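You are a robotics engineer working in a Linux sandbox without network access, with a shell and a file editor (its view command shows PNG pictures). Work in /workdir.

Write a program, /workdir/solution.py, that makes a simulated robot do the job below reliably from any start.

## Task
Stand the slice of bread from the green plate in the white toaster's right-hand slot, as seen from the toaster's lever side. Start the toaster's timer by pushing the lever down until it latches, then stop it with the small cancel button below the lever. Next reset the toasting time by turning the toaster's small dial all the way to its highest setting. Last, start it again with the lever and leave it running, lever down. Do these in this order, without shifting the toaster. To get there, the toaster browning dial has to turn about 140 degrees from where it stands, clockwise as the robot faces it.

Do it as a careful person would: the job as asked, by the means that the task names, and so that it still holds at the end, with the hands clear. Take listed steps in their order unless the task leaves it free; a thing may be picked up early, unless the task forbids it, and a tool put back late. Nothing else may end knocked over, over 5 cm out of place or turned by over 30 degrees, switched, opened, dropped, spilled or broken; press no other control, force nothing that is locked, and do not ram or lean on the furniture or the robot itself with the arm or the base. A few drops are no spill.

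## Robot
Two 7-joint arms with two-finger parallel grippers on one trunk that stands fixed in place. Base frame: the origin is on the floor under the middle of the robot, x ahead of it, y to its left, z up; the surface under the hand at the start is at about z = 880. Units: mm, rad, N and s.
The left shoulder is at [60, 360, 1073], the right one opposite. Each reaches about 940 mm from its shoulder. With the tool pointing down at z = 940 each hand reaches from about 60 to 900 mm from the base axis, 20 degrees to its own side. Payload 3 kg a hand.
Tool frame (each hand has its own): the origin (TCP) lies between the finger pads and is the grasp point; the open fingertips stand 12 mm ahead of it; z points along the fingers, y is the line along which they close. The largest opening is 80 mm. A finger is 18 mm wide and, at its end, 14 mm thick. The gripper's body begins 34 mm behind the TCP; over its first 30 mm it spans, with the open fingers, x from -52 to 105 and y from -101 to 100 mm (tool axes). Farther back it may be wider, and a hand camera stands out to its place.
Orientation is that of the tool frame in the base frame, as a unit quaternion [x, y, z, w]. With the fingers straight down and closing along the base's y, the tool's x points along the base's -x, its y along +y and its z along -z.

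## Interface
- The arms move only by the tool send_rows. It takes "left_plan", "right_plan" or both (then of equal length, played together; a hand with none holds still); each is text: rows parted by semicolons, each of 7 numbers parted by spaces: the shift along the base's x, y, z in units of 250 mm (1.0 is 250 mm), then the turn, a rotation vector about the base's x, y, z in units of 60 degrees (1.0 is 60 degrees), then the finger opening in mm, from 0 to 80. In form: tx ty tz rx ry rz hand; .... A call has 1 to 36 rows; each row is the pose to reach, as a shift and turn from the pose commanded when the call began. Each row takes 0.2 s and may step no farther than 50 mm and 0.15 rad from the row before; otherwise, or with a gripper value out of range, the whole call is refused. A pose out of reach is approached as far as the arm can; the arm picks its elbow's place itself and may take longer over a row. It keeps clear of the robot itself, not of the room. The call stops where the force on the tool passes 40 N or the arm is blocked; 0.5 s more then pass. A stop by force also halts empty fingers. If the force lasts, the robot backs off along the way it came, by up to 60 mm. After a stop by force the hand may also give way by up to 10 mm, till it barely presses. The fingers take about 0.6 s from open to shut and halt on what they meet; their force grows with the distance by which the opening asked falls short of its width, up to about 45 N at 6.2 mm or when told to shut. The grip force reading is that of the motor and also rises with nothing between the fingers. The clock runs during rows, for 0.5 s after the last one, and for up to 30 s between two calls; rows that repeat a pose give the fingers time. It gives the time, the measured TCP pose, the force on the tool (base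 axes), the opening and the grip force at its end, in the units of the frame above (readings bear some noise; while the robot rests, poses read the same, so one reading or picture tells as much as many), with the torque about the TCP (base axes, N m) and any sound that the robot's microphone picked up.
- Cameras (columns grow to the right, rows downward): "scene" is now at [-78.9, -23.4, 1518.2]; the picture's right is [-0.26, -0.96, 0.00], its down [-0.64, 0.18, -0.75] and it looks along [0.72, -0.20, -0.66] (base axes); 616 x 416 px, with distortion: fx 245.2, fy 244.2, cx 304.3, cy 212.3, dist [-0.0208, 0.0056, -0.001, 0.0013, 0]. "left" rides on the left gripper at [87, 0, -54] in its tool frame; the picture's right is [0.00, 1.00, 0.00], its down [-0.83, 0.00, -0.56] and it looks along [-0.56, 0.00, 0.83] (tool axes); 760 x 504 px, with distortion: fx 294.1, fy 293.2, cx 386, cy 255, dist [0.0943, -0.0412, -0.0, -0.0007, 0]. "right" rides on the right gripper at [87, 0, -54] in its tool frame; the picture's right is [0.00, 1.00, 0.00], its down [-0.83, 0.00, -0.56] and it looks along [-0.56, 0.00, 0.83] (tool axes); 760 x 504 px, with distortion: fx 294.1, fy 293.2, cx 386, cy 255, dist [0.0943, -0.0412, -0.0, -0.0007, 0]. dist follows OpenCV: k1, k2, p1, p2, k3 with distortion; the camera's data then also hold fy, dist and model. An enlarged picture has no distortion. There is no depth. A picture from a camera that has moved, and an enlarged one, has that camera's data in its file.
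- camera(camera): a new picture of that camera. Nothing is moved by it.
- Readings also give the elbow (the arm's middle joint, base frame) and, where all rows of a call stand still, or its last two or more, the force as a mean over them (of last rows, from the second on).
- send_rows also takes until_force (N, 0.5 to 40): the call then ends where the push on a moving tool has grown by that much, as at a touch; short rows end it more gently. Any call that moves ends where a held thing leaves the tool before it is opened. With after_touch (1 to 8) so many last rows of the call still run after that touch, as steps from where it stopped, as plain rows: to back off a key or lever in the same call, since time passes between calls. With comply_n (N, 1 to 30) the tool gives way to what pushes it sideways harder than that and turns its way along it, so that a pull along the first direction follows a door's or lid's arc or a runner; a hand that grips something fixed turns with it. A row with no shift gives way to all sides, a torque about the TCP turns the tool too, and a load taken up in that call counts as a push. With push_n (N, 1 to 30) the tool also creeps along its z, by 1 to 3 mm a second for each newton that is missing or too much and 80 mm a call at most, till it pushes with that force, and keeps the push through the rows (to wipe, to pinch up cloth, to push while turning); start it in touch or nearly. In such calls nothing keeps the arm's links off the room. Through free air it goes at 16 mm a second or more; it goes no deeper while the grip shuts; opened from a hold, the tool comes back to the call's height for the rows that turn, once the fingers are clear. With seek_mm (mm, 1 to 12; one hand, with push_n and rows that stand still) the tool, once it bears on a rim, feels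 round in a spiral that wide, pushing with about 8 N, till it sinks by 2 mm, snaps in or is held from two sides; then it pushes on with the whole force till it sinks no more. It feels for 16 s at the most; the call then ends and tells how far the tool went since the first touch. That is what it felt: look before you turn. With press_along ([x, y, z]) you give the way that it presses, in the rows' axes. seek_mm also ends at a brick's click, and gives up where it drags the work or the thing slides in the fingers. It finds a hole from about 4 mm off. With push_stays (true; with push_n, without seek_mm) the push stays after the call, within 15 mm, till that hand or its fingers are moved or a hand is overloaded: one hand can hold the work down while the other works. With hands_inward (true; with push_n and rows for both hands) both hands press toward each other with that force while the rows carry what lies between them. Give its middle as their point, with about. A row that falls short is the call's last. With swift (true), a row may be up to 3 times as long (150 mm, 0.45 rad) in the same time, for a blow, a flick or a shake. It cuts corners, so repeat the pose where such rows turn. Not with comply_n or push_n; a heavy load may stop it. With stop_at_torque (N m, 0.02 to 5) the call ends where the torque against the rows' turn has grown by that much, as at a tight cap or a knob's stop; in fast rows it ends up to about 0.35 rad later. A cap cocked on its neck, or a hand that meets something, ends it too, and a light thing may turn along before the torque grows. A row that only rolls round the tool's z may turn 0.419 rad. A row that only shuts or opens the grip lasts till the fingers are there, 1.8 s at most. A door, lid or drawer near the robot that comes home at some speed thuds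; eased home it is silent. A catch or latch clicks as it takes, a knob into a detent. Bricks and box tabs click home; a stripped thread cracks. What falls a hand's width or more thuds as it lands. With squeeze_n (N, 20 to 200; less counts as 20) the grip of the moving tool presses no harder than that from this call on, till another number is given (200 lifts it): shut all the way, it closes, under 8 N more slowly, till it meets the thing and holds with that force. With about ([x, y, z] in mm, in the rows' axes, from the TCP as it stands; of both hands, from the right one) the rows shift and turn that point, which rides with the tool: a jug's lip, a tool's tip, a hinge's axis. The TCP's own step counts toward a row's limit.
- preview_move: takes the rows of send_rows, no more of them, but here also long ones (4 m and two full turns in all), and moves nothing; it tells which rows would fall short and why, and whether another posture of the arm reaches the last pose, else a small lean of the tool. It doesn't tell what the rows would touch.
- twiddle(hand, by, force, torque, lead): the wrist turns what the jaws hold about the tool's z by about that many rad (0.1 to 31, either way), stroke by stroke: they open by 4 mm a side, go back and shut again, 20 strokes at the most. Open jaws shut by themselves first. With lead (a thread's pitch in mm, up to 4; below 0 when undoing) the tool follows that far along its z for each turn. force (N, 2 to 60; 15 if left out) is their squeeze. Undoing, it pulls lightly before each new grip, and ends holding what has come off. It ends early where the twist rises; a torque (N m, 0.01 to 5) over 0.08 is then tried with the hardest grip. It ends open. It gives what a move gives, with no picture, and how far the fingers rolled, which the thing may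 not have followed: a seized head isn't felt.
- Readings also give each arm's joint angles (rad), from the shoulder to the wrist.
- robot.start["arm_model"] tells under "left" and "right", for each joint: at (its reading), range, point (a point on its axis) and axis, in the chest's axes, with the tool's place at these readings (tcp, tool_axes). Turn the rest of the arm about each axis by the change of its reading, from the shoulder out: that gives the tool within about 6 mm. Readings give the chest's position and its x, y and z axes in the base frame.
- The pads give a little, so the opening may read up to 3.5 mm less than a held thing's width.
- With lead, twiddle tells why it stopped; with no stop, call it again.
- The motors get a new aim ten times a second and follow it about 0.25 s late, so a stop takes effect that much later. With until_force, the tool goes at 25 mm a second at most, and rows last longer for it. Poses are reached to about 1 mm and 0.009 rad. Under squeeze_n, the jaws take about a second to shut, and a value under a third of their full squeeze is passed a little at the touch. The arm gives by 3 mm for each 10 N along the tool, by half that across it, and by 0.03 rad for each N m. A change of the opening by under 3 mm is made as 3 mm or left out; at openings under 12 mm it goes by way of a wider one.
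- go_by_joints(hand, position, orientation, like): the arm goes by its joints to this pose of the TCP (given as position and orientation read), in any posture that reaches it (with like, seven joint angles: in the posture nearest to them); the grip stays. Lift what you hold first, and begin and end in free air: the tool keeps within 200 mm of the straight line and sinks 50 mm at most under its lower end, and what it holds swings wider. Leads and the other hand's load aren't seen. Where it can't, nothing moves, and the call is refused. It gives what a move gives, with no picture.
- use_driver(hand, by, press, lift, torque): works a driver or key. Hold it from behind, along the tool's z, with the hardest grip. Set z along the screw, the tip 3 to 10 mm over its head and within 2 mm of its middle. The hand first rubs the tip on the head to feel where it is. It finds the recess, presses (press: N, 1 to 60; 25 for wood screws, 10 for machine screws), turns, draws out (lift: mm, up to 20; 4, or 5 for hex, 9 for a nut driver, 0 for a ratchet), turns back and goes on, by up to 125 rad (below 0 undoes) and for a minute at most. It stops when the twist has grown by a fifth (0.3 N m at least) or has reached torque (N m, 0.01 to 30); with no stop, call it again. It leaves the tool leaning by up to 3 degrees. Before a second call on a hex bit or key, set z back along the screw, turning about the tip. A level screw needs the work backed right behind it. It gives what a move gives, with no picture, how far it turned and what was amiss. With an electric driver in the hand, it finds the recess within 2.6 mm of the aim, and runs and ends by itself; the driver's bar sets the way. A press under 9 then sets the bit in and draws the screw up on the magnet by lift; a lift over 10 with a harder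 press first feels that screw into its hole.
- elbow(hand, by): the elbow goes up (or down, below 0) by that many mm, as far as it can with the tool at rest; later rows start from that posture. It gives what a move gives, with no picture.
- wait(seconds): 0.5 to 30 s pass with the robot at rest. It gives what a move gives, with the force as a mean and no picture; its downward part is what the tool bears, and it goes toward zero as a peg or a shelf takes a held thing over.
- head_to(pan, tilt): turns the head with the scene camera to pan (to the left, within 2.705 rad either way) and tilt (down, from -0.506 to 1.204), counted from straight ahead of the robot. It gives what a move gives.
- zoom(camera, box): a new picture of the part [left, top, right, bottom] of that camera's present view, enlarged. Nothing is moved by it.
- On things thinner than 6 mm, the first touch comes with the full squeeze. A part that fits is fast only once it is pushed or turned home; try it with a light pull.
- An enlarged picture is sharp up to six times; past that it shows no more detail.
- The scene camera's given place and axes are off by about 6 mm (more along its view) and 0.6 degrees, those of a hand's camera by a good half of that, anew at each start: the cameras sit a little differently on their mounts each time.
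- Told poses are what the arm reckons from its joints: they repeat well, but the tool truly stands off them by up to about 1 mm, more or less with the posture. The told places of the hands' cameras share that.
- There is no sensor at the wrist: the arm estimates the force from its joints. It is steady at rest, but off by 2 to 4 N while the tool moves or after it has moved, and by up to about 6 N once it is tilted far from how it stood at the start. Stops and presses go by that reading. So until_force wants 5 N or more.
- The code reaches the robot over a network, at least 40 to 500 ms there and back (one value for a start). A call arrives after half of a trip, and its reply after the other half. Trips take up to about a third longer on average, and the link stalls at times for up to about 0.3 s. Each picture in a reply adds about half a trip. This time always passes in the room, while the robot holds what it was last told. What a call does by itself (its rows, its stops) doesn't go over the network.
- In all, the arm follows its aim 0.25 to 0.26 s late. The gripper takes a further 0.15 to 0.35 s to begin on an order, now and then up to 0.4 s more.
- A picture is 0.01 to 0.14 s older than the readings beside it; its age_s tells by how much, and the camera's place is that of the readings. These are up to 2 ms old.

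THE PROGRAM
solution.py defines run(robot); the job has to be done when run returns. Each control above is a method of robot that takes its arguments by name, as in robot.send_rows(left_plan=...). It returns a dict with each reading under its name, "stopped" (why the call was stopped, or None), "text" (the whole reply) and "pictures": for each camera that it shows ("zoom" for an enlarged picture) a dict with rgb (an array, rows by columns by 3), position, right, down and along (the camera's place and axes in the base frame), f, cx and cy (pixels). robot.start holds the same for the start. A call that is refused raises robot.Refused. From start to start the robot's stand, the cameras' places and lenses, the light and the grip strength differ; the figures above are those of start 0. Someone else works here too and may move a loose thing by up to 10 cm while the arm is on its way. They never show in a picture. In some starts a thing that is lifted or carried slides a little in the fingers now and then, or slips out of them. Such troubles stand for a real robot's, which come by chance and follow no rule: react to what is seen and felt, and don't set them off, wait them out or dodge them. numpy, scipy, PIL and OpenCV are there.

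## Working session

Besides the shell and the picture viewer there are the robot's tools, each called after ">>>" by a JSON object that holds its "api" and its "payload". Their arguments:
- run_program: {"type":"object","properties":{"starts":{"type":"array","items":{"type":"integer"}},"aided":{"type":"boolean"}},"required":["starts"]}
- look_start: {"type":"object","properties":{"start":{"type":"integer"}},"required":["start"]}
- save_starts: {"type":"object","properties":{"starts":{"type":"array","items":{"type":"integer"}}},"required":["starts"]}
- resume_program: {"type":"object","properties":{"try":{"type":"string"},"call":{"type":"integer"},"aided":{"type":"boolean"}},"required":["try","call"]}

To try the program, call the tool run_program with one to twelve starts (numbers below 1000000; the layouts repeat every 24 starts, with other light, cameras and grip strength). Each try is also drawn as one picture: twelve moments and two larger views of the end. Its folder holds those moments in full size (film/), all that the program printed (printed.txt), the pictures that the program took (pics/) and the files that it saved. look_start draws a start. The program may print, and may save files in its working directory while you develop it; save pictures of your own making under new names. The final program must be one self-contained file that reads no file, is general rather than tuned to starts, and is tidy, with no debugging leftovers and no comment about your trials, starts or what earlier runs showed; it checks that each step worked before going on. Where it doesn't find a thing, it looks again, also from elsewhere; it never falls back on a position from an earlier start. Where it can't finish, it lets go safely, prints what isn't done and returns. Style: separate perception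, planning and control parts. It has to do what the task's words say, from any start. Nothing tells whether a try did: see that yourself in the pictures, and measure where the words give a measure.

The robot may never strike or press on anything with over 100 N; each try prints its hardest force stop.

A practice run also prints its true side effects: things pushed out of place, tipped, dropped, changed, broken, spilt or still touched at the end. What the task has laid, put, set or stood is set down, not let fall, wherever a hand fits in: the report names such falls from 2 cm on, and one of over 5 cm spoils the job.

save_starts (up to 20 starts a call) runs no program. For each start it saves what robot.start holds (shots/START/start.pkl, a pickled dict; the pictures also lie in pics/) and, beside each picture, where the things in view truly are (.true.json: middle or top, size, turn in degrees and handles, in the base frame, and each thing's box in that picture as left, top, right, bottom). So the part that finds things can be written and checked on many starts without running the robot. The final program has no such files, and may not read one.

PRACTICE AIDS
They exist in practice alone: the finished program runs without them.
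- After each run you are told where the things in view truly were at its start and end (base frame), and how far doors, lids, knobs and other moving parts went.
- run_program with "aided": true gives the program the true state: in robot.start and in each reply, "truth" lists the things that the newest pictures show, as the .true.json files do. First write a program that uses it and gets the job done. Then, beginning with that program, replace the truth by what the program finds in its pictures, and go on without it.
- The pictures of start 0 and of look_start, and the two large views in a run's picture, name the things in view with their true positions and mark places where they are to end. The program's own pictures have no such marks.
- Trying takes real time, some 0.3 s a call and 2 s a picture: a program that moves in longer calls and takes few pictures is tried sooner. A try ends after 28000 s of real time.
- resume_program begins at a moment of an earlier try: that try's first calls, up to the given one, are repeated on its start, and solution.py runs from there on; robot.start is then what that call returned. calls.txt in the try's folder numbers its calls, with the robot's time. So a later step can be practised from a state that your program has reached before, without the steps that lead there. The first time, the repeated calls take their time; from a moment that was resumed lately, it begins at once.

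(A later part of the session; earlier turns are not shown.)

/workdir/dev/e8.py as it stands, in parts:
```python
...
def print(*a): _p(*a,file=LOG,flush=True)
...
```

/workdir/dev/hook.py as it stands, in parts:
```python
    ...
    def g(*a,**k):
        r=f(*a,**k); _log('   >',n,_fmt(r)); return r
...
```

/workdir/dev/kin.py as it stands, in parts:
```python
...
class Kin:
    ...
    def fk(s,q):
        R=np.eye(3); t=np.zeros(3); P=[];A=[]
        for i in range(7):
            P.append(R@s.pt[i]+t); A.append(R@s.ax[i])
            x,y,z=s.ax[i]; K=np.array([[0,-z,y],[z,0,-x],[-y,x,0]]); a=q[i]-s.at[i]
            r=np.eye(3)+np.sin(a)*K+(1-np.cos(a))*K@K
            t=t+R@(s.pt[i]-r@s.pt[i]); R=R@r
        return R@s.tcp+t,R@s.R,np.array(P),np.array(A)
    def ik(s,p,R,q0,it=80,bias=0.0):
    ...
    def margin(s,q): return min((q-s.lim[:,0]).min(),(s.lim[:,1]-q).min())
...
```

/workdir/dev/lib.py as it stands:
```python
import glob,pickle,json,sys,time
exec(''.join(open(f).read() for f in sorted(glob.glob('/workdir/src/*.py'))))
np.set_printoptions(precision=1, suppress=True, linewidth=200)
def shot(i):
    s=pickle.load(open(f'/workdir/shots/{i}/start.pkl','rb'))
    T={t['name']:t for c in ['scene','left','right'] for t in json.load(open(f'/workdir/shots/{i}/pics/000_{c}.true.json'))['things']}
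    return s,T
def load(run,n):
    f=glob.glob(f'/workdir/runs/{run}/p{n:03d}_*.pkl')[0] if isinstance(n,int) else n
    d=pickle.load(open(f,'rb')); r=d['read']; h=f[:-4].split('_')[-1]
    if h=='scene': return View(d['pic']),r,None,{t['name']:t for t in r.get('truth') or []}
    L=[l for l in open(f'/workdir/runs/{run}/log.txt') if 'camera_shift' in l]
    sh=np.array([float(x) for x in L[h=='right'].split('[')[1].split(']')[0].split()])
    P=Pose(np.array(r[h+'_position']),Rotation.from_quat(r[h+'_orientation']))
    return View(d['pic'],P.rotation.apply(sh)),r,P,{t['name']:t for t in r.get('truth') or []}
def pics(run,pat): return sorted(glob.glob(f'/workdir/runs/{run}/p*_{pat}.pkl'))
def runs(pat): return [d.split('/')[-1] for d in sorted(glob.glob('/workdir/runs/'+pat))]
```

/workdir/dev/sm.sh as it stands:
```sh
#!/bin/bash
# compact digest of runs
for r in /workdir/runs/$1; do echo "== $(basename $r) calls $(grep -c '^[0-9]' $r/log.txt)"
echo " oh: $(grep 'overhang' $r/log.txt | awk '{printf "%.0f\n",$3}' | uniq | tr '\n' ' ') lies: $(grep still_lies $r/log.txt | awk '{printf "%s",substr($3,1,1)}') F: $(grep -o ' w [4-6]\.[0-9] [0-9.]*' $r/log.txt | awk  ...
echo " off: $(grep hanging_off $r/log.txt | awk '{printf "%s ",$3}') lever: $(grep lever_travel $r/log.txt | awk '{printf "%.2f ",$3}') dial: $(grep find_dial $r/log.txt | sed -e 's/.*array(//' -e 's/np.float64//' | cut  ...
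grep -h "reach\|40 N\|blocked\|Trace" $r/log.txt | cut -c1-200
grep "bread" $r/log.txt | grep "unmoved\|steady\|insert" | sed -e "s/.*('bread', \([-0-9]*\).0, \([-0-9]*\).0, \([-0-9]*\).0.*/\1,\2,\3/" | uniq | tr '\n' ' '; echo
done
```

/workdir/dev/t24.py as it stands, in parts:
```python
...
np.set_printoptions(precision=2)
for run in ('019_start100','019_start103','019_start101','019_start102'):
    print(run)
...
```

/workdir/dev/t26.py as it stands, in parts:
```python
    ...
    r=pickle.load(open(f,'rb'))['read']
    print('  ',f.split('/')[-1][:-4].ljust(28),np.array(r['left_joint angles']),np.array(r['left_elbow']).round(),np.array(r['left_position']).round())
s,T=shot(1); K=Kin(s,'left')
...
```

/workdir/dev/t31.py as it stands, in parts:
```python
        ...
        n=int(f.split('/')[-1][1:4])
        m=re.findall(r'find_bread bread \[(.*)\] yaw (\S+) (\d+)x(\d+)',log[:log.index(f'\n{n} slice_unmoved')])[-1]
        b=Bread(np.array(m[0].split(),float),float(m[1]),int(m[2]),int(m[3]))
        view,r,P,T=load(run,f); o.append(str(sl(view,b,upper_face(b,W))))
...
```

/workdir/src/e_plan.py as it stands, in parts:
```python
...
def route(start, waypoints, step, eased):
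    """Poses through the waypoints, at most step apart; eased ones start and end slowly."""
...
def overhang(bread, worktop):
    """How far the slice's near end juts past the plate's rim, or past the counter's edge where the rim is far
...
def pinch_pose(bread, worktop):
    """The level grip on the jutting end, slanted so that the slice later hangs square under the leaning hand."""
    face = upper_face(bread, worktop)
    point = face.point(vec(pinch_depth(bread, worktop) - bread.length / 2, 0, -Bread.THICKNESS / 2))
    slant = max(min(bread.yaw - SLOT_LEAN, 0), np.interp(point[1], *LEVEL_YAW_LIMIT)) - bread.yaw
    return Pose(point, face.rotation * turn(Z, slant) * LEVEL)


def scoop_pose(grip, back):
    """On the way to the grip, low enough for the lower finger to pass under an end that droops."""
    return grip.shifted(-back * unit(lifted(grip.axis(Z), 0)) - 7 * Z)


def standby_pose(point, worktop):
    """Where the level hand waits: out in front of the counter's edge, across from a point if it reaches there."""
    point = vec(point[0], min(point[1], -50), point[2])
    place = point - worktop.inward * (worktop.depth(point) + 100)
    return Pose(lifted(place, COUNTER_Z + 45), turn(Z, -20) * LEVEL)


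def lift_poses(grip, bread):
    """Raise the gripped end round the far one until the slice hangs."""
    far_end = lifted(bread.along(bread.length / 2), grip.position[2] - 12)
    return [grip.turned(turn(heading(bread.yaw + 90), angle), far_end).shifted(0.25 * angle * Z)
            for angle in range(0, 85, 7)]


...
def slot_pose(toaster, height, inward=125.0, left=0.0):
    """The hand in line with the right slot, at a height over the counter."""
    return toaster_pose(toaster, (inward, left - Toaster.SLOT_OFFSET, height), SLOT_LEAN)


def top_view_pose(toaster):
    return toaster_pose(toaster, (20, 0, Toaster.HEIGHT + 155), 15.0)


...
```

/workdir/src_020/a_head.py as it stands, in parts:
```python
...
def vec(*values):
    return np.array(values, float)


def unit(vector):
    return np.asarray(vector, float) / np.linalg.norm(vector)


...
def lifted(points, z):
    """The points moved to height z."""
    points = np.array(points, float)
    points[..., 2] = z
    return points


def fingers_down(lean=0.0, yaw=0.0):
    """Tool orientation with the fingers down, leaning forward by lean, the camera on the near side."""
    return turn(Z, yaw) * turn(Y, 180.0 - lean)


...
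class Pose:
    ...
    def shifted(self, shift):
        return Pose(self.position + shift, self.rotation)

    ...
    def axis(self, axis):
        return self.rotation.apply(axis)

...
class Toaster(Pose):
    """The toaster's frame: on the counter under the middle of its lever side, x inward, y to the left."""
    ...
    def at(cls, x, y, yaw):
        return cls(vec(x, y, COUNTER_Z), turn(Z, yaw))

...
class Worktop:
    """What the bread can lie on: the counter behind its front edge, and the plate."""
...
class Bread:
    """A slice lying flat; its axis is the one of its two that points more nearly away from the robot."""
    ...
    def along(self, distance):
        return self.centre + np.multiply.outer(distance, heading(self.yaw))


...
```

>>> {"api": "run_program", "payload": {"starts": [7,5,6], "aided": true}}

```text
start 7: the program ran to its end; ended at 99 s after 47 calls; force stops 0; side effects: toast plate was pushed out of place; bread slice is still touched; picture: runs/023_start7/film.png
truly, at the start (base frame, mm): slice of bread middle [516.0, -59.0, 898.0]; toaster lever middle [771.0, 110.0, 1006.0], slid to -0.0 (shut 0.0, open 76.0); toaster cancel button middle [665.0, 140.0, 918.0], slid to -0.0 (shut 0.0, open 2.0); toaster browning dial middle [661.0, 80.0, 918.0], turned to 100.0 degrees (shut 0.0, open 250.0); little oven temperature dial middle [632.0, 319.0, 1072.0], turned to -0.0 degrees (shut 0.0, open 270.0); milk feeding bottle middle [630.0, -250.0, 939.0], turned -90.0 degrees; yoghurt maker cover middle [840.0, -160.0, 994.0], turned -90.0 degrees; yoghurt milk glass middle [675.0, -169.0, 911.0], turned 90.0 degrees; bay drawer middle [941.0, -114.0, 1332.0], slid to -0.0 (shut 0.0, open 105.0); little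 oven timer dial middle [632.0, 319.0, 974.0], turned to 0.0 degrees (shut 0.0, open 270.0); clove drawer middle [941.0, -14.0, 1332.0], slid to -0.0 (shut 0.0, open 105.0); painted plate middle [515.0, -60.0, 892.0], turned 90.0 degrees; yoghurt maker button middle [741.0, -160.0, 896.0], slid to -0.0 (shut 0.0, open 3.0); fennel drawer middle [941.0, -314.0, 1332.0], slid to -0.0 (shut 0.0, open 105.0); lamb cube middle [520.0, -338.0, 902.0], turned 110.0 degrees; saffron drawer middle [941.0, 86.0, 1332.0], slid to -0.0 (shut 0.0, open 105.0)
truly, at the end (base frame, mm): slice of bread middle [484.0, -78.0, 990.0]; right toaster slot top [802.0, 82.0, 1000.0], turned 0.0 degrees; toaster lever middle [771.0, 110.0, 1006.0], slid to -0.0 (shut 0.0, open 76.0); toaster cancel button middle [665.0, 140.0, 918.0], slid to -0.0 (shut 0.0, open 2.0); toaster browning dial middle [661.0, 80.0, 918.0], turned to 100.0 degrees (shut 0.0, open 250.0); painted plate middle [577.0, -60.0, 892.0], turned 91.0 degrees; milk feeding bottle middle [630.0, -250.0, 939.0], turned -90.0 degrees; yoghurt milk glass middle [675.0, -169.0, 911.0], turned 90.0 degrees; lamb cube middle [520.0, -338.0, 902.0], turned 110.0 degrees; yoghurt maker button middle [741.0, -160.0, 896.0], slid to -0.0 (shut 0.0, open 3.0); lamb cube middle [480.0, -360.0, 902.0], turned 130.0 degrees; painted plate middle [505.0, -360.0, 892.0], turned 90.0 degrees; lamb cube middle [520.0, -382.0, 902.0], turned 90.0 degrees; yoghurt maker cover middle [840.0, -160.0, 994.0], turned -90.0 degrees; toaster middle [802.0, 110.0, 975.0], turned -90.0 degrees; painted plate middle [580.0, -580.0, 892.0], turned 90.0 degrees
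truly, parts that move: toaster lever slides from 0 (shut) to 76 (open) mm: -0 at the start, -0 to -0 on the way, -0 at the end; toaster cancel button slides from 0 (shut) to 2 (open) mm: -0 at the start, -0 to -0 on the way, -0 at the end; toaster browning dial turns from 0 (shut) to 250 (open) degrees: 100 at the start, 100 to 100 on the way, 100 at the end; little oven temperature dial turns from 0 (shut) to 270 (open) degrees: -0 at the start, -0 to -0 on the way, -0 at the end; bay drawer slides from 0 (shut) to 105 (open) mm: -0 at the start, -0 to -0 on the way, -0 at the end; little oven timer dial turns from 0 (shut) to 270 (open) degrees: 0 at the start, 0 to 0 on the way, 0 at the end; clove drawer slides from 0 (shut) to 105 (open) mm: -0 at the start, -0 to -0 on the way, -0 at the end; yoghurt maker button slides from 0 (shut) to 3 (open) mm: -0 at the start, -0 to -0 on the way, -0 at the end
Stopped: the left arm stopped: out of reach. Not done: stand the slice in the right slot; start the toaster; stop it with the cancel button; turn the dial to its highest setting; start it again; take the hand away.
The hands could not be drawn back: the left arm stopped: out of reach.

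start 5: the program ran to its end; ended at 222 s after 126 calls; force stops 0; side effects: none; picture: runs/023_start5/film.png
truly, at the start (base frame, mm): slice of bread middle [516.0, -109.0, 898.0]; toaster lever middle [771.0, 60.0, 1006.0], slid to -0.0 (shut 0.0, open 76.0); toaster cancel button middle [665.0, 90.0, 918.0], slid to -0.0 (shut 0.0, open 2.0); toaster browning dial middle [662.0, 30.0, 918.0], turned to 100.0 degrees (shut 0.0, open 250.0); little oven temperature dial middle [633.0, 269.0, 1072.0], turned to -0.0 degrees (shut 0.0, open 270.0); little oven timer dial middle [633.0, 269.0, 974.0], turned to 0.0 degrees (shut 0.0, open 270.0); milk feeding bottle middle [630.0, -300.0, 939.0], turned -90.0 degrees; little oven door middle [647.0, 489.0, 1023.0], turned to -0.0 degrees (shut 0.0, open 88.0); yoghurt milk glass middle [675.0, -219.0, 911.0], turned 90.0 degrees; lamb cube middle [520.0, -388.0, 902.0], turned 110.0 degrees; painted plate middle [515.0, -110.0, 892.0], turned 90.0 degrees; lamb cube middle [480.0, -410.0, 902.0], turned 130.0 degrees; lamb cube middle [520.0, -432.0, 902.0], turned 90.0 degrees; yoghurt maker cover middle [840.0, -210.0, 994.0], turned -90.0 degrees; painted plate middle [505.0, -410.0, 892.0], turned 90.0 degrees; yoghurt maker button middle [741.0, -210.0, 896.0], slid to -0.0 (shut 0.0, open 3.0)
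truly, at the end (base frame, mm): slice of bread middle [816.0, 30.0, 979.0]; toaster lever middle [771.0, 60.0, 931.0], slid to 75.4 (shut 0.0, open 76.0); toaster cancel button middle [665.0, 90.0, 918.0], slid to -0.0 (shut 0.0, open 2.0); toaster browning dial middle [661.0, 30.0, 918.0], turned to 250.0 degrees (shut 0.0, open 250.0); milk feeding bottle middle [630.0, -300.0, 939.0], turned -90.0 degrees; little oven timer dial middle [633.0, 269.0, 974.0], turned to 0.0 degrees (shut 0.0, open 270.0); lamb cube middle [520.0, -388.0, 902.0], turned 110.0 degrees; lamb cube middle [520.0, -432.0, 902.0], turned 90.0 degrees; lamb cube middle [480.0, -410.0, 902.0], turned 130.0 degrees; painted plate middle [505.0, -410.0, 892.0], turned 90.0 degrees; yoghurt milk glass middle [675.0, -219.0, 911.0], turned 90.0 degrees; little oven door middle [647.0, 489.0, 1023.0], turned to -0.0 degrees (shut 0.0, open 88.0); fennel drawer middle [941.0, -364.0, 1332.0], slid to -0.0 (shut 0.0, open 105.0); yoghurt maker cover middle [840.0, -210.0, 994.0], turned -90.0 degrees; mastic drawer middle [941.0, -464.0, 1332.0], slid to -0.0 (shut 0.0, open 105.0); painted plate middle [580.0, -630.0, 892.0], turned 90.0 degrees
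truly, parts that move: toaster lever slides from 0 (shut) to 76 (open) mm: -0 at the start, -0 to 75.5 on the way, 75.4 at the end; toaster cancel button slides from 0 (shut) to 2 (open) mm: -0 at the start, -0 to 2 on the way, -0 at the end; toaster browning dial turns from 0 (shut) to 250 (open) degrees: 100 at the start, 100 to 250 on the way, 250 at the end; little oven temperature dial turns from 0 (shut) to 270 (open) degrees: -0 at the start, -0 to -0 on the way, -0 at the end; little oven timer dial turns from 0 (shut) to 270 (open) degrees: 0 at the start, 0 to 0 on the way, 0 at the end; little oven door turns from 0 (shut) to 88 (open) degrees: -0 at the start, -0 to -0 on the way, -0 at the end; yoghurt maker button slides from 0 (shut) to 3 (open) mm: -0 at the start, -0 to -0 on the way, -0 at the end; saffron drawer slides from 0 (shut) to 105 (open) mm: -0 at the start, -0 to -0 on the way, -0 at the end
Done: the slice is in the right slot and the toaster runs at its highest setting.

start 6: the program ran to its end; ended at 203 s after 122 calls; force stops 0; side effects: toast plate was pushed out of place; picture: runs/023_start6/film.png
truly, at the start (base frame, mm): slice of bread middle [566.0, -110.0, 898.0]; toaster lever middle [821.0, 60.0, 1006.0], slid to -0.0 (shut 0.0, open 76.0); toaster cancel button middle [715.0, 90.0, 918.0], slid to -0.0 (shut 0.0, open 2.0); toaster browning dial middle [712.0, 30.0, 918.0], turned to 100.0 degrees (shut 0.0, open 250.0); little oven temperature dial middle [683.0, 269.0, 1072.0], turned to -0.0 degrees (shut 0.0, open 270.0); little oven timer dial middle [683.0, 269.0, 974.0], turned to 0.0 degrees (shut 0.0, open 270.0); little oven door middle [697.0, 489.0, 1023.0], turned to -0.0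 degrees (shut 0.0, open 88.0); milk feeding bottle middle [680.0, -300.0, 939.0], turned -90.0 degrees; lamb cube middle [570.0, -388.0, 902.0], turned 110.0 degrees; yoghurt milk glass middle [725.0, -219.0, 911.0], turned 90.0 degrees; thyme drawer middle [991.0, -264.0, 1332.0], slid to -0.0 (shut 0.0, open 105.0); toaster middle [852.0, 60.0, 975.0], turned -90.0 degrees; lamb cube middle [530.0, -410.0, 902.0], turned 130.0 degrees; yoghurt maker cover middle [890.0, -210.0, 994.0], turned -90.0 degrees; lamb cube middle [570.0, -432.0, 902.0], turned 90.0 degrees; fennel drawer middle [991.0, -364.0, 1332.0], slid to -0.0 (shut 0.0, open 105.0)
truly, at the end (base frame, mm): toaster lever middle [821.0, 60.0, 931.0], slid to 75.4 (shut 0.0, open 76.0); toaster cancel button middle [715.0, 90.0, 918.0], slid to -0.0 (shut 0.0, open 2.0); toaster browning dial middle [712.0, 30.0, 918.0], turned to 250.0 degrees (shut 0.0, open 250.0); little oven temperature dial middle [683.0, 269.0, 1072.0], turned to -0.0 degrees (shut 0.0, open 270.0); lamb cube middle [570.0, -388.0, 902.0], turned 110.0 degrees; lamb cube middle [530.0, -410.0, 902.0], turned 130.0 degrees; lamb cube middle [570.0, -432.0, 902.0], turned 90.0 degrees; milk feeding bottle middle [680.0, -300.0, 939.0], turned -90.0 degrees; painted plate middle [555.0, -410.0, 892.0], turned 90.0 degrees; little oven timer dial middle [683.0, 269.0, 974.0], turned to 0.0 degrees (shut 0.0, open 270.0); yoghurt milk glass middle [725.0, -219.0, 911.0], turned 90.0 degrees; mincer crank middle [401.0, -630.0, 938.0], turned to -0.0 degrees (shut 0.0, open 360.0); little oven door middle [697.0, 489.0, 1023.0], turned to -0.0 degrees (shut 0.0, open 88.0); painted plate middle [630.0, -630.0, 892.0], turned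 90.0 degrees; painted plate middle [568.0, -22.0, 892.0], turned 93.0 degrees
truly, parts that move: toaster lever slides from 0 (shut) to 76 (open) mm: -0 at the start, -0 to 75.8 on the way, 75.4 at the end; toaster cancel button slides from 0 (shut) to 2 (open) mm: -0 at the start, -0 to 2 on the way, -0 at the end; toaster browning dial turns from 0 (shut) to 250 (open) degrees: 100 at the start, 99.8 to 250 on the way, 250 at the end; little oven temperature dial turns from 0 (shut) to 270 (open) degrees: -0 at the start, -0 to -0 on the way, -0 at the end; little oven timer dial turns from 0 (shut) to 270 (open) degrees: 0 at the start, 0 to 0 on the way, 0 at the end; little oven door turns from 0 (shut) to 88 (open) degrees: -0 at the start, -0 to -0 on the way, -0 at the end; thyme drawer slides from 0 (shut) to 105 (open) mm: -0 at the start, -0 to -0 on the way, -0 at the end; fennel drawer slides from 0 (shut) to 105 (open) mm: -0 at the start, -0 to -0 on the way, -0 at the end
Done: the slice is in the right slot and the toaster runs at its highest setting.
```

```bash
cd /workdir && cut -c1-200 runs/023_start7/log.txt | sed -e "s/, ('aster.*//" | sed -n '/^19 /,$p'; dev/sm.sh '023_start[56]'
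```

```text
19 push send right 6 t 46.0 [591.6, -48.9, 984.5] F [0.6, -0.2, 0.8] w 24.1 0.1 
20 slice_unmoved camera right [('bread', 578.0, -59.0, 898.0, '')
   > still_lies False
21 measure_slice send right 5 t 48.4 [532.9, -71.8, 1084.4] F [1.4, 0.2, -0.1] w 79.9 0.0 
22 measure_slice camera right [('bread', 578.0, -59.0, 898.0, '')
   > find_plate [576.  -59.7 905. ]
   > find_bread bread [574.9 -59.4 904.1] yaw 11.2 122x107
   > find_bread bread [574. -60. 903.] yaw 11.3 116x109
   > overhang -115.92619534646434
23 push send right 6 t 52.0 [652.1, -44.9, 984.1] F [0.7, 0.8, 0.7] w 24.5 0.0 
24 slice_unmoved camera right [('bread', 578.0, -59.0, 898.0, '')
   > still_lies True
25 push send right 2 t 53.7 [652.3, -45.0, 934.6] F [0.2, -0.4, 0.0] w 24.5 0.0 
26 push send right 30 t 60.5 [541.8, -66.6, 905.8] F [0.9, 0.0, -0.1] w 24.5 0.0 
27 push send right 3 t 62.0 [549.6, -66.6, 976.5] F [0.7, 0.5, 0.4] w 24.5 0.0 
28 measure_slice send right 5 t 63.8 [492.6, -91.8, 1084.3] F [1.0, 0.0, 0.4] w 79.9 0.1 
29 measure_slice camera right [('bread', 480.0, -78.0, 903.0, '')
   > find_plate [575.4 -60.3 905. ]
   > find_bread bread [477.4 -79.3 914.8] yaw 11.2 110x102
   > find_bread bread [477.4 -79.3 914.7] yaw 11.1 110x102
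   > overhang -19.58098261157187
30 push send right 5 t 66.9 [552.6, -64.6, 975.6] F [-0.6, -0.7, -0.2] w 23.8 0.2 
31 slice_unmoved camera right [('bread', 480.0, -78.0, 903.0, '')
   > still_lies True
32 push send right 2 t 68.5 [553.0, -64.8, 925.6] F [1.4, 0.4, 0.1] w 23.8 0.1 
33 push send right 19 t 73.2 [491.1, -77.1, 916.8] F [2.2, 0.5, 0.8] w 23.8 0.0 
34 push send right 3 t 74.6 [498.9, -77.0, 986.3] F [0.8, -0.2, -0.8] w 23.8 0.1 
35 measure_slice send right 5 t 76.4 [447.3, -99.7, 1084.4] F [0.5, 0.1, 0.4] w 79.9 0.0 
36 measure_slice camera right [('bread', 428.0, -87.0, 893.0, '')
   > find_plate [572.1 -61.6 905. ]
   > find_bread bread [425.4 -88.6 901. ] yaw 9.2 105x106
   > find_bread bread [425.4 -88.6 900.5] yaw 9.2 105x106
   > overhang 30.97712447747824
   > overhang 30.97712447747824
   > pinch_pose pose [387.9 -94.7 884.7]
37 pick_up send left 4 t 79.4 [347.0, -75.5, 877.6] F [-0.2, 3.4, -0.1] w 51.8 0.1 
38 slice_unmoved camera right [('bread', 428.0, -87.0, 893.0, '')
   > still_lies True
39 pick_up send left 7 t 82.1 [377.8, -90.0, 877.7] F [0.1, 4.6, -0.3] w 51.8 0.1 
40 pick_up send left 5 t 84.1 [383.4, -92.5, 882.2] F [-0.3, 4.2, -0.9] w 36.0 0.1 stopped in row 5 (left hand): the force on the tool changed by as much as was asked; the c
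41 slice_unmoved camera right [('bread', 428.0, -87.0, 893.0, '')
   > still_lies True
42 pick_up send right 13 t 88.0 [540.2, -380.3, 1229.6] F [0.3, -1.1, 0.4] w 79.9 0.0 
43 pick_up send left 3 t 89.8 [383.3, -92.4, 881.8] F [-0.3, 1.4, -0.6] w 5.0 3.4 stopped in row 3 (left hand): the held thing left the tool; the commanded pose is now the 
44 pick_up send left 3 t 91.3 [383.3, -92.4, 881.8] F [-0.2, 1.3, -0.7] w 4.7 3.1 
45 pick_up send left 17 t 95.5 [478.6, -76.3, 986.2] F [-1.0, 3.8, -1.1] w 4.7 2.5 
46 pick_up send left 17 t 97.7 [478.3, -76.3, 1032.0] F [-0.4, 3.9, -3.3] w 4.7 2.4  left hand out of reach, approached as far as the arm can: row 7 (row 7: joint 6, 7 at its end (1 is at the sho
47 let_go send left 21 t 99.1 [479.0, -74.6, 1039.9] F [-0.5, 2.5, -1.8] w 4.7 2.3  left hand out of reach, approached as far as the arm can: row 3 (row 3: joint 6, 7 at its end (1 is at the sho
== 023_start5 calls 126
 oh: -53 -30 6 22 29  lies: FTTTTT F: 4.5 3.9 2.9 2.7 2.3 2.2 2.5 3.1  pads: 
 off: -1.5 -0.5 -1.0  lever: 1.03 0.04 1.01  dial: [656.6,  30.4, 917.4]), (100.550 [656.6,  30. , 917.5]), (250.311  heard: pop, click click click  slots: [667.   60.6] -0.4;[667.5  61.7] -1.2;[667.5  60.8] -1.0;
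507,-163,902 456,-148,905 438,-140,906 432,-140,906 802,32,1149 802,33,1149 802,32,1062 815,26,1054 
== 023_start6 calls 122
 oh: -53 -52 25 31  lies: FTTTT F: 3.8 2.6 2.8 2.2 2.1 2.3 2.7 2.5  pads: 
 off: -2.5 -0.5 -3.0 -1.0 -2.5 -4.0  lever: 1.03 0.08 1.04  dial: [706.7,  30.4, 916.6]), (100.312 [706.7,  30.4, 916.5]), (249.822  heard: pop, click click click  slots: [714.3  60.1] -0.1;[713.3  60.1] -0.7;[713.7  61.3] -0.7;
566,-26,898 486,-41,906 480,-43,906 837,32,1140 837,33,1140 837,31,1140 837,33,1140 837,32,1140 837,32,1055 838,32,1055 
```

View /workdir/runs/023_start7/film.png

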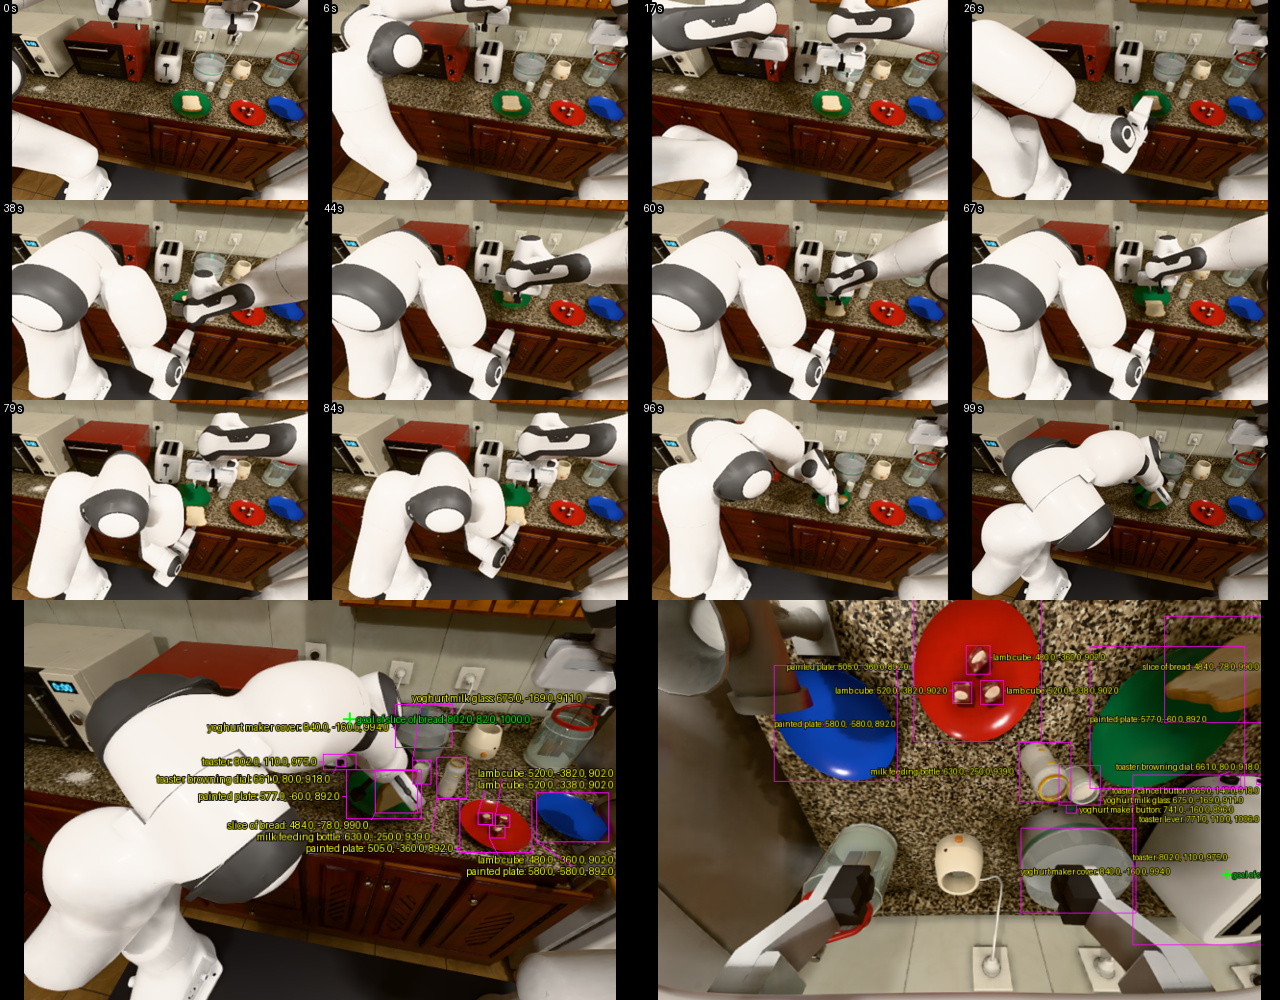

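```bash
cd /workdir/dev && cat > t32.py <<'E'
from lib import *
from kin import Kin
import re
np.set_printoptions(precision=2)
s,T=shot(1); K=Kin(s,'left')
for run,n in (('023_start7',41),('022_start1',25),('022_start1',60),('019_start101',25),('019_start102',32)):
    log=open(f'/workdir/runs/{run}/log.txt').read()
    m=re.findall(r'find_bread bread \[(.*)\] yaw (\S+) (\d+)x(\d+)',log[:log.index(f'\n{n} slice_unmoved')])[-1]
    b=Bread(np.array(m[0].split(),float),float(m[1]),int(m[2]),int(m[3]))
    r=pickle.load(open(glob.glob(f'/workdir/runs/{run}/p{n:03d}*')[0],'rb'))['read']
    q=np.array(r['left_joint angles']); g=Pose(np.array(r['left_position']),Rotation.from_quat(r['left_orientation']))
    print(run,q,g.axis(Z),np.array(r['left_elbow']))
    L=lift_poses(g,b); L.append(Pose(lifted(L[-1].position,1120),fingers_down(34)))
    ps=route(g,L[1:],25,False)
    for i,p in enumerate(ps):
        q,e=K.ik(p.position,p.rotation,q)
        if i%4==3 or i==len(ps)-1: print('    ',i,q,round(e,3))
E
python t32.py; sed -n 44,47p ../runs/023_start7/calls.txt | cut -c1-200; grep -o "row 7: joint.*" -r ../runs/023_start7/log.txt
```

```text
023_start7 [ 1.16  0.56  0.06  2.44 -2.4   1.68  1.32] [ 0.89 -0.42  0.19] [ 151.1  140.9 1297. ]
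     3 [ 0.99  0.2   0.08  2.47 -2.39  0.99  1.38] 0.0
     7 [ 0.83  0.14 -0.    2.25 -2.35  0.26  1.43] 0.0
     11 [ 1.18  0.35 -0.61  1.95 -2.09 -0.42  1.46] 0.0
     15 [ 1.86  0.7  -1.44  1.89 -1.98 -0.58  2.08] 0.09
     19 [ 1.33  1.73 -2.86  0.75 -1.62 -0.58  2.08] 1.685
     22 [ 1.07  1.69 -2.86  0.69 -1.71 -0.58  2.08] 2.066
022_start1 [ 1.02  0.29  0.13  2.5  -2.34  1.23  1.37] [ 0.91 -0.39 -0.11] [ 139.1  209.1 1352. ]
     3 [ 0.86  0.08  0.07  2.39 -2.26  0.49  1.38] 0.0
     7 [ 0.52  0.07  0.2   2.45 -0.74 -0.11 -0.02] 0.0
     11 [-0.66  0.39  1.43  2.32 -0.1   0.28 -0.54] 0.0
     15 [-1.    0.08  1.77  2.34 -0.21  0.23  0.17] 0.0
     19 [-1.34  0.09  2.17  2.2  -0.72  0.58  1.09] 0.0
     21 [-1.33  0.06  2.22  2.11 -0.72  0.8   1.32] 0.0
022_start1 [ 0.98  0.27  0.09  2.84 -2.31  1.56  1.53] [ 0.97 -0.23 -0.  ] [ 144.1  220.  1355.9]
     3 [ 0.81 -0.18 -0.05  2.79 -2.41  0.66  1.41] 0.0
     7 [ 0.41 -0.12 -0.03  2.58 -1.82 -0.1   0.74] 0.0
     11 [ 1.57 -0.38 -1.11  2.6  -0.21  0.35 -0.7 ] 0.0
     15 [ 1.09 -0.34 -0.59  2.63 -0.4   0.29  0.03] 0.0
     19 [ 0.77 -0.38 -0.22  2.57 -0.62  0.47  0.77] 0.0
     21 [ 0.7  -0.39 -0.1   2.51 -0.65  0.62  1.06] 0.0
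019_start101 [ 1.05  0.37  0.13  2.37 -2.32  1.21  1.31] [ 0.91 -0.41 -0.11] [ 145.1  188.9 1338. ]
     3 [ 0.88  0.17  0.11  2.27 -2.17  0.49  1.29] 0.0
     7 [ 0.52  0.16  0.27  2.32 -0.74 -0.04  0.  ] 0.0
     11 [-0.3   0.34  1.14  2.18  0.04  0.31 -0.59] 0.0
     15 [ 0.12  0.11  0.71  2.2  -0.26  0.28  0.26] 0.0
     19 [ 0.3   0.08  0.59  2.06 -0.66  0.62  1.09] 0.0
     21 [ 0.35  0.1   0.6   1.95 -0.72  0.86  1.35] 0.0
019_start102 [ 1.    0.41  0.08  2.28 -2.41  1.13  1.33] [ 0.9  -0.41 -0.11] [ 164.   185.9 1329.1]
     3 [ 0.83  0.25  0.07  2.14 -2.25  0.41  1.3 ] 0.0
     7 [ 0.31  0.27  0.45  2.2  -0.66  0.   -0.16] 0.0
     11 [-0.25  0.49  1.06  2.03 -0.17  0.38 -0.5 ] 0.0
     15 [ 0.14  0.24  0.65  2.05 -0.33  0.32  0.24] 0.0
     19 [ 0.41  0.19  0.43  1.93 -0.67  0.62  1.02] 0.0
     21 [ 0.49  0.21  0.41  1.82 -0.73  0.85  1.29] 0.0
44 91.3 s send_rows
45 95.5 s send_rows
46 97.7 s send_rows
47 99.1 s send_rows
row 7: joint 6, 7 at its end (1 is at the sho
```

```bash
cd /workdir/dev && cat > t33.py <<'E'
from lib import *
from kin import Kin
np.set_printoptions(precision=2)
s,T=shot(1); K=Kin(s,'left')
def follow(q,start,way,step=25):
    Q=[];E=0
    for p in route(start,way,step,False):
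        q,e=K.ik(p.position,p.rotation,q); Q.append(q); E=max(E,e)
    return np.array(Q),E
def selfmotion(q,g,amount):
    for _ in range(int(abs(amount)/.05)):
        t,r,P,A=K.fk(q); J=np.r_[np.cross(A,t-P).T/300,A.T]; n=np.linalg.svd(J)[2][-1]
        ax=unit(P[5]-P[1]); de=sum(n[i]*np.cross(A[i],P[3]-P[i]) for i in range(3)); tang=np.cross(ax,P[3]-P[1])
        w=de@tang/(tang@tang)
        q,e=K.ik(g.position,g.rotation,q+n/w*.05*np.sign(amount))
    return q
if __name__=='__main__':
  for px,py,tx,ty in ((515,-60,667.5,110),(565,-110,717.5,60)):
    W=Worktop(vec(px-110,0,880),X,vec(px,py,905)); b=Bread(vec(px-83,py-15,912),10,108,108); t=Toaster.at(tx,ty,0)
    g=pinch_pose(b,W); q0,_=K.ik(g.position,g.rotation,[1.02,0.29,0.13,2.5,-2.34,1.23,1.37])
    for am in (0.2,0,-.2,-.4,-.6,-.8,-1.0,-1.2,-1.4):
        q=selfmotion(q0,g,am)
        L=lift_poses(g,b); L.append(Pose(lifted(L[-1].position,1120),fingers_down(34)))
        Q,E=follow(q,g,L[1:]+[slot_pose(t,313,-30,28),slot_pose(t,313)])
        print(am,q,K.fk(q)[2][3].round(),'m%.2f'%K.margin(q),'| min q6 %.2f min|q2| %.2f minm %.2f e%.2f'%(Q[:,5].min(),np.abs(Q[:,1]).min(),min(map(K.margin,Q)),E),'maxstep %.2f'%np.abs(np.diff(Q,axis=0)).max(),Q[-1])
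E
python t33.py
```

```text
0.2 [ 1.66  0.33 -0.51  2.49 -2.32  1.09  1.5 ] [  85.  186. 1348.] m0.55 | min q6 -0.58 min|q2| 0.09 minm 0.00 e2.19 maxstep 1.00 [ 0.69  1.6  -2.68  0.59 -1.6  -0.58  2.08]
0 [ 1.01  0.29  0.12  2.51 -2.38  1.22  1.38] [ 140.  212. 1353.] m0.48 | min q6 -0.10 min|q2| 0.06 minm 0.48 e0.00 maxstep 1.35 [-2.08 -0.61  2.22  1.35  0.36  0.83  0.21]
-0.2 [ 0.42  0.37  0.69  2.53 -2.46  1.34  1.26] [ 196.  242. 1345.] m0.40 | min q6 -0.07 min|q2| 0.06 minm 0.45 e0.00 maxstep 0.96 [-2.08 -0.61  2.22  1.35  0.36  0.83  0.21]
-0.4 [ 0.09  0.52  0.99  2.55 -2.55  1.45  1.13] [ 248.  274. 1325.] m0.31 | min q6 0.07 min|q2| 0.07 minm 0.39 e0.00 maxstep 0.47 [-0.28  0.65  1.01  1.3  -0.96  1.03  0.81]
-0.6 [-0.05  0.64  1.11  2.56 -2.63  1.53  1.03] [ 282.  297. 1304.] m0.23 | min q6 0.48 min|q2| 0.21 minm 0.32 e0.00 maxstep 0.22 [-0.35  0.75  1.18  1.29 -1.12  1.11  0.85]
-0.8 [-0.2   0.86  1.2   2.58 -2.77  1.62  0.86] [ 329.  336. 1256.] m0.09 | min q6 0.84 min|q2| 0.73 minm 0.18 e0.00 maxstep 0.18 [-0.42  0.98  1.51  1.27 -1.45  1.3   0.9 ]
-1.0 [-0.26  0.99  1.23  2.59 -2.86  1.67  0.76] [ 350.  357. 1222.] m0.00 | min q6 1.00 min|q2| 0.96 minm 0.09 e0.00 maxstep 0.17 [-0.42  1.12  1.67  1.27 -1.63  1.42  0.91]
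-1.2 [-0.26  0.99  1.23  2.59 -2.86  1.67  0.76] [ 350.  357. 1222.] m0.00 | min q6 1.00 min|q2| 0.96 minm 0.09 e0.00 maxstep 0.17 [-0.42  1.12  1.67  1.27 -1.63  1.42  0.91]
-1.4 [-0.26  0.99  1.23  2.59 -2.86  1.67  0.76] [ 350.  357. 1222.] m0.00 | min q6 1.00 min|q2| 0.96 minm 0.09 e0.00 maxstep 0.17 [-0.42  1.12  1.67  1.27 -1.63  1.42  0.91]
0.2 [ 1.44  0.44 -0.36  2.27 -2.35  1.02  1.44] [ 116.  161. 1326.] m0.51 | min q6 -0.58 min|q2| 0.27 minm 0.00 e2.17 maxstep 0.95 [ 0.63  1.63 -2.68  0.57 -1.68 -0.58  2.08]
0 [ 0.98  0.41  0.1   2.29 -2.42  1.13  1.33] [ 166.  189. 1330.] m0.44 | min q6 -0.06 min|q2| 0.13 minm 0.47 e0.00 maxstep 0.71 [ 0.32  0.82  0.28  0.74 -0.52  1.09  0.58]
-0.2 [ 0.54  0.47  0.53  2.31 -2.49  1.24  1.21] [ 214.  218. 1323.] m0.37 | min q6 0.05 min|q2| 0.14 minm 0.42 e0.00 maxstep 0.58 [ 0.26  0.84  0.42  0.73 -0.63  1.11  0.6 ]
-0.4 [ 0.24  0.59  0.83  2.33 -2.58  1.34  1.08] [ 261.  249. 1305.] m0.28 | min q6 0.22 min|q2| 0.18 minm 0.36 e0.00 maxstep 0.35 [ 0.17  0.89  0.66  0.71 -0.84  1.16  0.65]
-0.6 [ 0.08  0.7   0.97  2.34 -2.65  1.41  0.99] [ 292.  273. 1285.] m0.21 | min q6 0.44 min|q2| 0.30 minm 0.30 e0.00 maxstep 0.30 [ 0.11  0.95  0.89  0.69 -1.05  1.22  0.68]
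-0.8 [-0.09  0.9   1.12  2.36 -2.78  1.5   0.82] [ 335.  310. 1241.] m0.08 | min q6 0.78 min|q2| 0.71 minm 0.18 e0.00 maxstep 0.30 [ 0.04  1.07  1.27  0.68 -1.41  1.33  0.7 ]
-1.0 [-0.16  1.02  1.17  2.37 -2.86  1.54  0.73] [ 355.  330. 1210.] m0.00 | min q6 0.93 min|q2| 0.92 minm 0.10 e0.00 maxstep 0.29 [ 0.02  1.14  1.47  0.67 -1.6   1.39  0.71]
-1.2 [-0.16  1.02  1.17  2.37 -2.86  1.54  0.73] [ 355.  330. 1210.] m0.00 | min q6 0.93 min|q2| 0.92 minm 0.10 e0.00 maxstep 0.29 [ 0.02  1.14  1.47  0.67 -1.6   1.39  0.71]
-1.4 [-0.16  1.02  1.17  2.37 -2.86  1.54  0.73] [ 355.  330. 1210.] m0.00 | min q6 0.93 min|q2| 0.92 minm 0.10 e0.00 maxstep 0.29 [ 0.02  1.14  1.47  0.67 -1.6   1.39  0.71]
```

```bash
cd /workdir/dev && cat > t34.py <<'E'
from t33 import *
import itertools
qrest=np.array([0.21,-0.67,0.08,2.39,0.05,1.43,0.27])
def chain(like,px,py,tx,ty,dx,dy,yaw,plate_back=0):
    W=Worktop(vec(px-110,0,880),X,vec(px+plate_back,py+dy,905)); t=Toaster.at(tx,ty,0)
    b=Bread(vec(px,py+dy,903),yaw,108,108); sb=standby_pose(b.centre,W); up=sb.shifted(vec(30,30,125))
    b=replace(b,centre=b.along(overhang(b,W)-30))
    q,e=K.ik(up.position,up.rotation,like); qs=q
    g=pinch_pose(b,W)
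    Q1,E1=follow(q,up,[sb,scoop_pose(g,45),g])
    L=lift_poses(g,b); L.append(Pose(lifted(L[-1].position,1120),fingers_down(34)))
    Q,E=follow(Q1[-1],g,L[1:]+[slot_pose(t,313,-30,28),slot_pose(t,313),slot_pose(t,224),slot_pose(t,315,30),top_view_pose(t).shifted(-70*X)])
    return qs,min(map(K.margin,Q1)),E1,Q[:,5].min(),Q[:,1].min(),min(map(K.margin,Q)),E,Q[-1]
if __name__=='__main__':
  for like in ([-0.05,0.6,1.1,2.5,-2.55,1.65,1.0],[-0.2,0.75,1.2,2.5,-2.6,1.7,0.85],[-0.3,0.9,1.3,2.5,-2.7,1.8,0.7]):
    print('like',like)
    for lay in ((515,-60,667.5,110),(515,-110,667.5,60),(565,-110,717.5,60)):
        for dy,yaw,pb in ((0,10,0),(0,-10,0),(0,35,0),(0,10,62),(90,10,0),(-90,10,0)):
            qs,m1,e1,q6,q2,m,e,qe=chain(like,*lay,0,dy,yaw,pb)
            if (dy,yaw,pb)==(0,10,0):
                path=np.array([K.fk(qrest+(qs-qrest)*u)[0] for u in np.linspace(0,1,9)]); print('  ',lay,qs,'swing',path.min(0).round(),path.max(0).round(),'end',qe)
            print('      ',(dy,yaw,pb),'m1 %.2f e %.2f | q6 %.2f q2 %.2f m %.2f e %.2f'%(m1,e1,q6,q2,m,e))
E
python t34.py
```

```text
like [-0.05, 0.6, 1.1, 2.5, -2.55, 1.65, 1.0]
   (515, -60, 667.5, 110) [-0.83  0.47  2.06  2.8  -2.31  1.52  0.88] swing [335. -30. 961.] [ 438.  291. 1188.] end [-2.86 -1.73 -0.2   1.78 -2.86  2.73  0.59]
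       (0, 10, 0) m1 0.25 e 0.00 | q6 -0.58 q2 -1.73 m 0.00 e 2.44
       (0, -10, 0) m1 0.19 e 0.00 | q6 -0.58 q2 -1.73 m 0.00 e 1.89
       (0, 35, 0) m1 0.25 e 0.00 | q6 0.06 q2 -0.64 m 0.00 e 0.00
       (0, 10, 62) m1 0.25 e 0.00 | q6 -0.58 q2 -1.73 m 0.00 e 2.78
       (90, 10, 0) m1 0.22 e 0.00 | q6 -0.58 q2 -0.40 m 0.00 e 2.21
       (-90, 10, 0) m1 0.32 e 0.00 | q6 0.58 q2 0.32 m 0.40 e 0.00
   (515, -110, 667.5, 60) [-0.56  0.32  1.86  2.65 -2.23  1.46  0.92] swing [ 335.  -80. 1003.] [ 455.  270. 1188.] end [-0.67  0.32  1.39  1.61 -0.5   1.28  0.78]
       (0, 10, 0) m1 0.32 e 0.00 | q6 0.40 q2 -0.00 m 0.40 e 0.00
       (0, -10, 0) m1 0.09 e 0.00 | q6 0.04 q2 -0.01 m 0.17 e 0.00
       (0, 35, 0) m1 0.42 e 0.00 | q6 0.90 q2 0.82 m 0.47 e 0.00
       (0, 10, 62) m1 0.15 e 0.00 | q6 0.23 q2 -0.00 m 0.22 e 0.00
       (90, 10, 0) m1 0.22 e 0.00 | q6 -0.10 q2 -0.71 m 0.35 e 0.00
       (-90, 10, 0) m1 0.30 e 0.00 | q6 0.76 q2 0.61 m 0.38 e 0.00
   (565, -110, 717.5, 60) [-0.59  0.25  1.76  2.58 -2.32  1.33  0.97] swing [ 385.  -80. 1024.] [ 488.  275. 1188.] end [-0.4   0.46  1.16  1.41 -0.6   1.35  0.76]
       (0, 10, 0) m1 0.22 e 0.00 | q6 0.40 q2 0.27 m 0.31 e 0.00
       (0, -10, 0) m1 0.00 e 0.00 | q6 0.02 q2 0.14 m 0.08 e 0.00
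       (0, 35, 0) m1 0.40 e 0.00 | q6 0.91 q2 0.88 m 0.51 e 0.00
       (0, 10, 62) m1 0.04 e 0.00 | q6 0.28 q2 0.23 m 0.11 e 0.00
       (90, 10, 0) m1 0.27 e 0.00 | q6 -0.58 q2 -1.73 m 0.00 e 3.77
       (-90, 10, 0) m1 0.23 e 0.00 | q6 0.73 q2 0.61 m 0.31 e 0.00
like [-0.2, 0.75, 1.2, 2.5, -2.6, 1.7, 0.85]
   (515, -60, 667.5, 110) [-0.71  0.63  1.92  2.82 -2.4   1.63  0.78] swing [335. -30. 944.] [ 436.  299. 1188.] end [-0.98  0.37  1.65  1.71 -0.55  1.27  0.75]
       (0, 10, 0) m1 0.23 e 0.00 | q6 0.31 q2 0.12 m 0.35 e 0.00
       (0, -10, 0) m1 0.01 e 0.00 | q6 -0.03 q2 -0.65 m 0.10 e 0.00
       (0, 35, 0) m1 0.23 e 0.00 | q6 0.93 q2 0.79 m 0.47 e 0.00
       (0, 10, 62) m1 0.11 e 0.00 | q6 0.04 q2 -0.17 m 0.19 e 0.00
       (90, 10, 0) m1 0.16 e 0.00 | q6 -0.58 q2 -0.40 m 0.00 e 2.21
       (-90, 10, 0) m1 0.23 e 0.00 | q6 0.79 q2 0.68 m 0.31 e 0.00
   (515, -110, 667.5, 60) [-0.44  0.6   1.73  2.68 -2.38  1.66  0.77] swing [335. -80. 968.] [ 451.  283. 1188.] end [-0.7   0.6   1.62  1.59 -0.81  1.43  0.94]
       (0, 10, 0) m1 0.25 e 0.00 | q6 0.63 q2 0.45 m 0.33 e 0.00
       (0, -10, 0) m1 0.04 e 0.00 | q6 0.14 q2 -0.01 m 0.14 e 0.00
       (0, 35, 0) m1 0.38 e 0.00 | q6 1.07 q2 0.96 m 0.37 e 0.00
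       (0, 10, 62) m1 0.09 e 0.00 | q6 0.40 q2 0.30 m 0.17 e 0.00
       (90, 10, 0) m1 0.20 e 0.00 | q6 -0.06 q2 -0.71 m 0.33 e 0.00
       (-90, 10, 0) m1 0.22 e 0.00 | q6 0.91 q2 0.84 m 0.30 e 0.00
   (565, -110, 717.5, 60) [-0.49  0.58  1.66  2.61 -2.47  1.54  0.77] swing [385. -80. 975.] [ 483.  288. 1188.] end [-0.48  0.62  1.4   1.39 -0.81  1.45  0.85]
       (0, 10, 0) m1 0.16 e 0.00 | q6 0.60 q2 0.48 m 0.25 e 0.00
       (0, -10, 0) m1 0.00 e 0.00 | q6 0.02 q2 0.14 m 0.08 e 0.00
       (0, 35, 0) m1 0.31 e 0.00 | q6 1.07 q2 1.01 m 0.33 e 0.00
       (0, 10, 62) m1 0.00 e 0.00 | q6 0.36 q2 0.32 m 0.08 e 0.00
       (90, 10, 0) m1 0.13 e 0.00 | q6 0.05 q2 -0.89 m 0.22 e 0.00
       (-90, 10, 0) m1 0.16 e 0.00 | q6 0.86 q2 0.82 m 0.25 e 0.00
like [-0.3, 0.9, 1.3, 2.5, -2.7, 1.8, 0.7]
   (515, -60, 667.5, 110) [-0.62  0.85  1.8   2.84 -2.54  1.77  0.64] swing [335. -30. 916.] [ 432.  314. 1188.] end [-0.83  0.79  1.83  1.66 -0.99  1.54  0.97]
       (0, 10, 0) m1 0.13 e 0.00 | q6 0.77 q2 0.64 m 0.22 e 0.00
       (0, -10, 0) m1 0.00 e 0.00 | q6 -0.04 q2 -0.65 m 0.09 e 0.00
       (0, 35, 0) m1 0.21 e 0.00 | q6 1.25 q2 1.06 m 0.14 e 0.00
       (0, 10, 62) m1 0.00 e 0.00 | q6 0.40 q2 0.35 m 0.08 e 0.00
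       (90, 10, 0) m1 0.06 e 0.00 | q6 0.49 q2 0.30 m 0.14 e 0.00
       (-90, 10, 0) m1 0.13 e 0.00 | q6 0.99 q2 0.96 m 0.21 e 0.00
   (515, -110, 667.5, 60) [-0.4   0.85  1.68  2.7  -2.53  1.81  0.62] swing [335. -80. 933.] [ 448.  295. 1188.] end [-0.61  0.93  1.84  1.55 -1.15  1.68  1.07]
       (0, 10, 0) m1 0.13 e 0.00 | q6 0.91 q2 0.84 m 0.21 e 0.00
       (0, -10, 0) m1 0.00 e 0.00 | q6 0.28 q2 -0.02 m 0.11 e 0.00
       (0, 35, 0) m1 0.26 e 0.00 | q6 1.31 q2 1.15 m 0.09 e 0.00
       (0, 10, 62) m1 0.00 e 0.00 | q6 0.64 q2 0.65 m 0.08 e 0.00
       (90, 10, 0) m1 0.11 e 0.00 | q6 0.66 q2 0.51 m 0.19 e 0.00
       (-90, 10, 0) m1 0.12 e 0.00 | q6 1.07 q2 1.07 m 0.20 e 0.00
   (565, -110, 717.5, 60) [-0.47  0.82  1.63  2.64 -2.61  1.67  0.62] swing [385. -80. 936.] [ 479.  299. 1188.] end [-0.49  0.86  1.66  1.36 -1.1   1.62  0.95]
       (0, 10, 0) m1 0.06 e 0.00 | q6 0.84 q2 0.78 m 0.15 e 0.00
       (0, -10, 0) m1 0.00 e 0.00 | q6 0.02 q2 0.14 m 0.08 e 0.00
       (0, 35, 0) m1 0.16 e 0.00 | q6 1.26 q2 1.17 m 0.10 e 0.00
       (0, 10, 62) m1 0.00 e 0.00 | q6 0.36 q2 0.32 m 0.08 e 0.00
       (90, 10, 0) m1 0.02 e 0.00 | q6 0.54 q2 0.34 m 0.11 e 0.00
       (-90, 10, 0) m1 0.06 e 0.00 | q6 1.01 q2 1.03 m 0.16 e 0.00
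```

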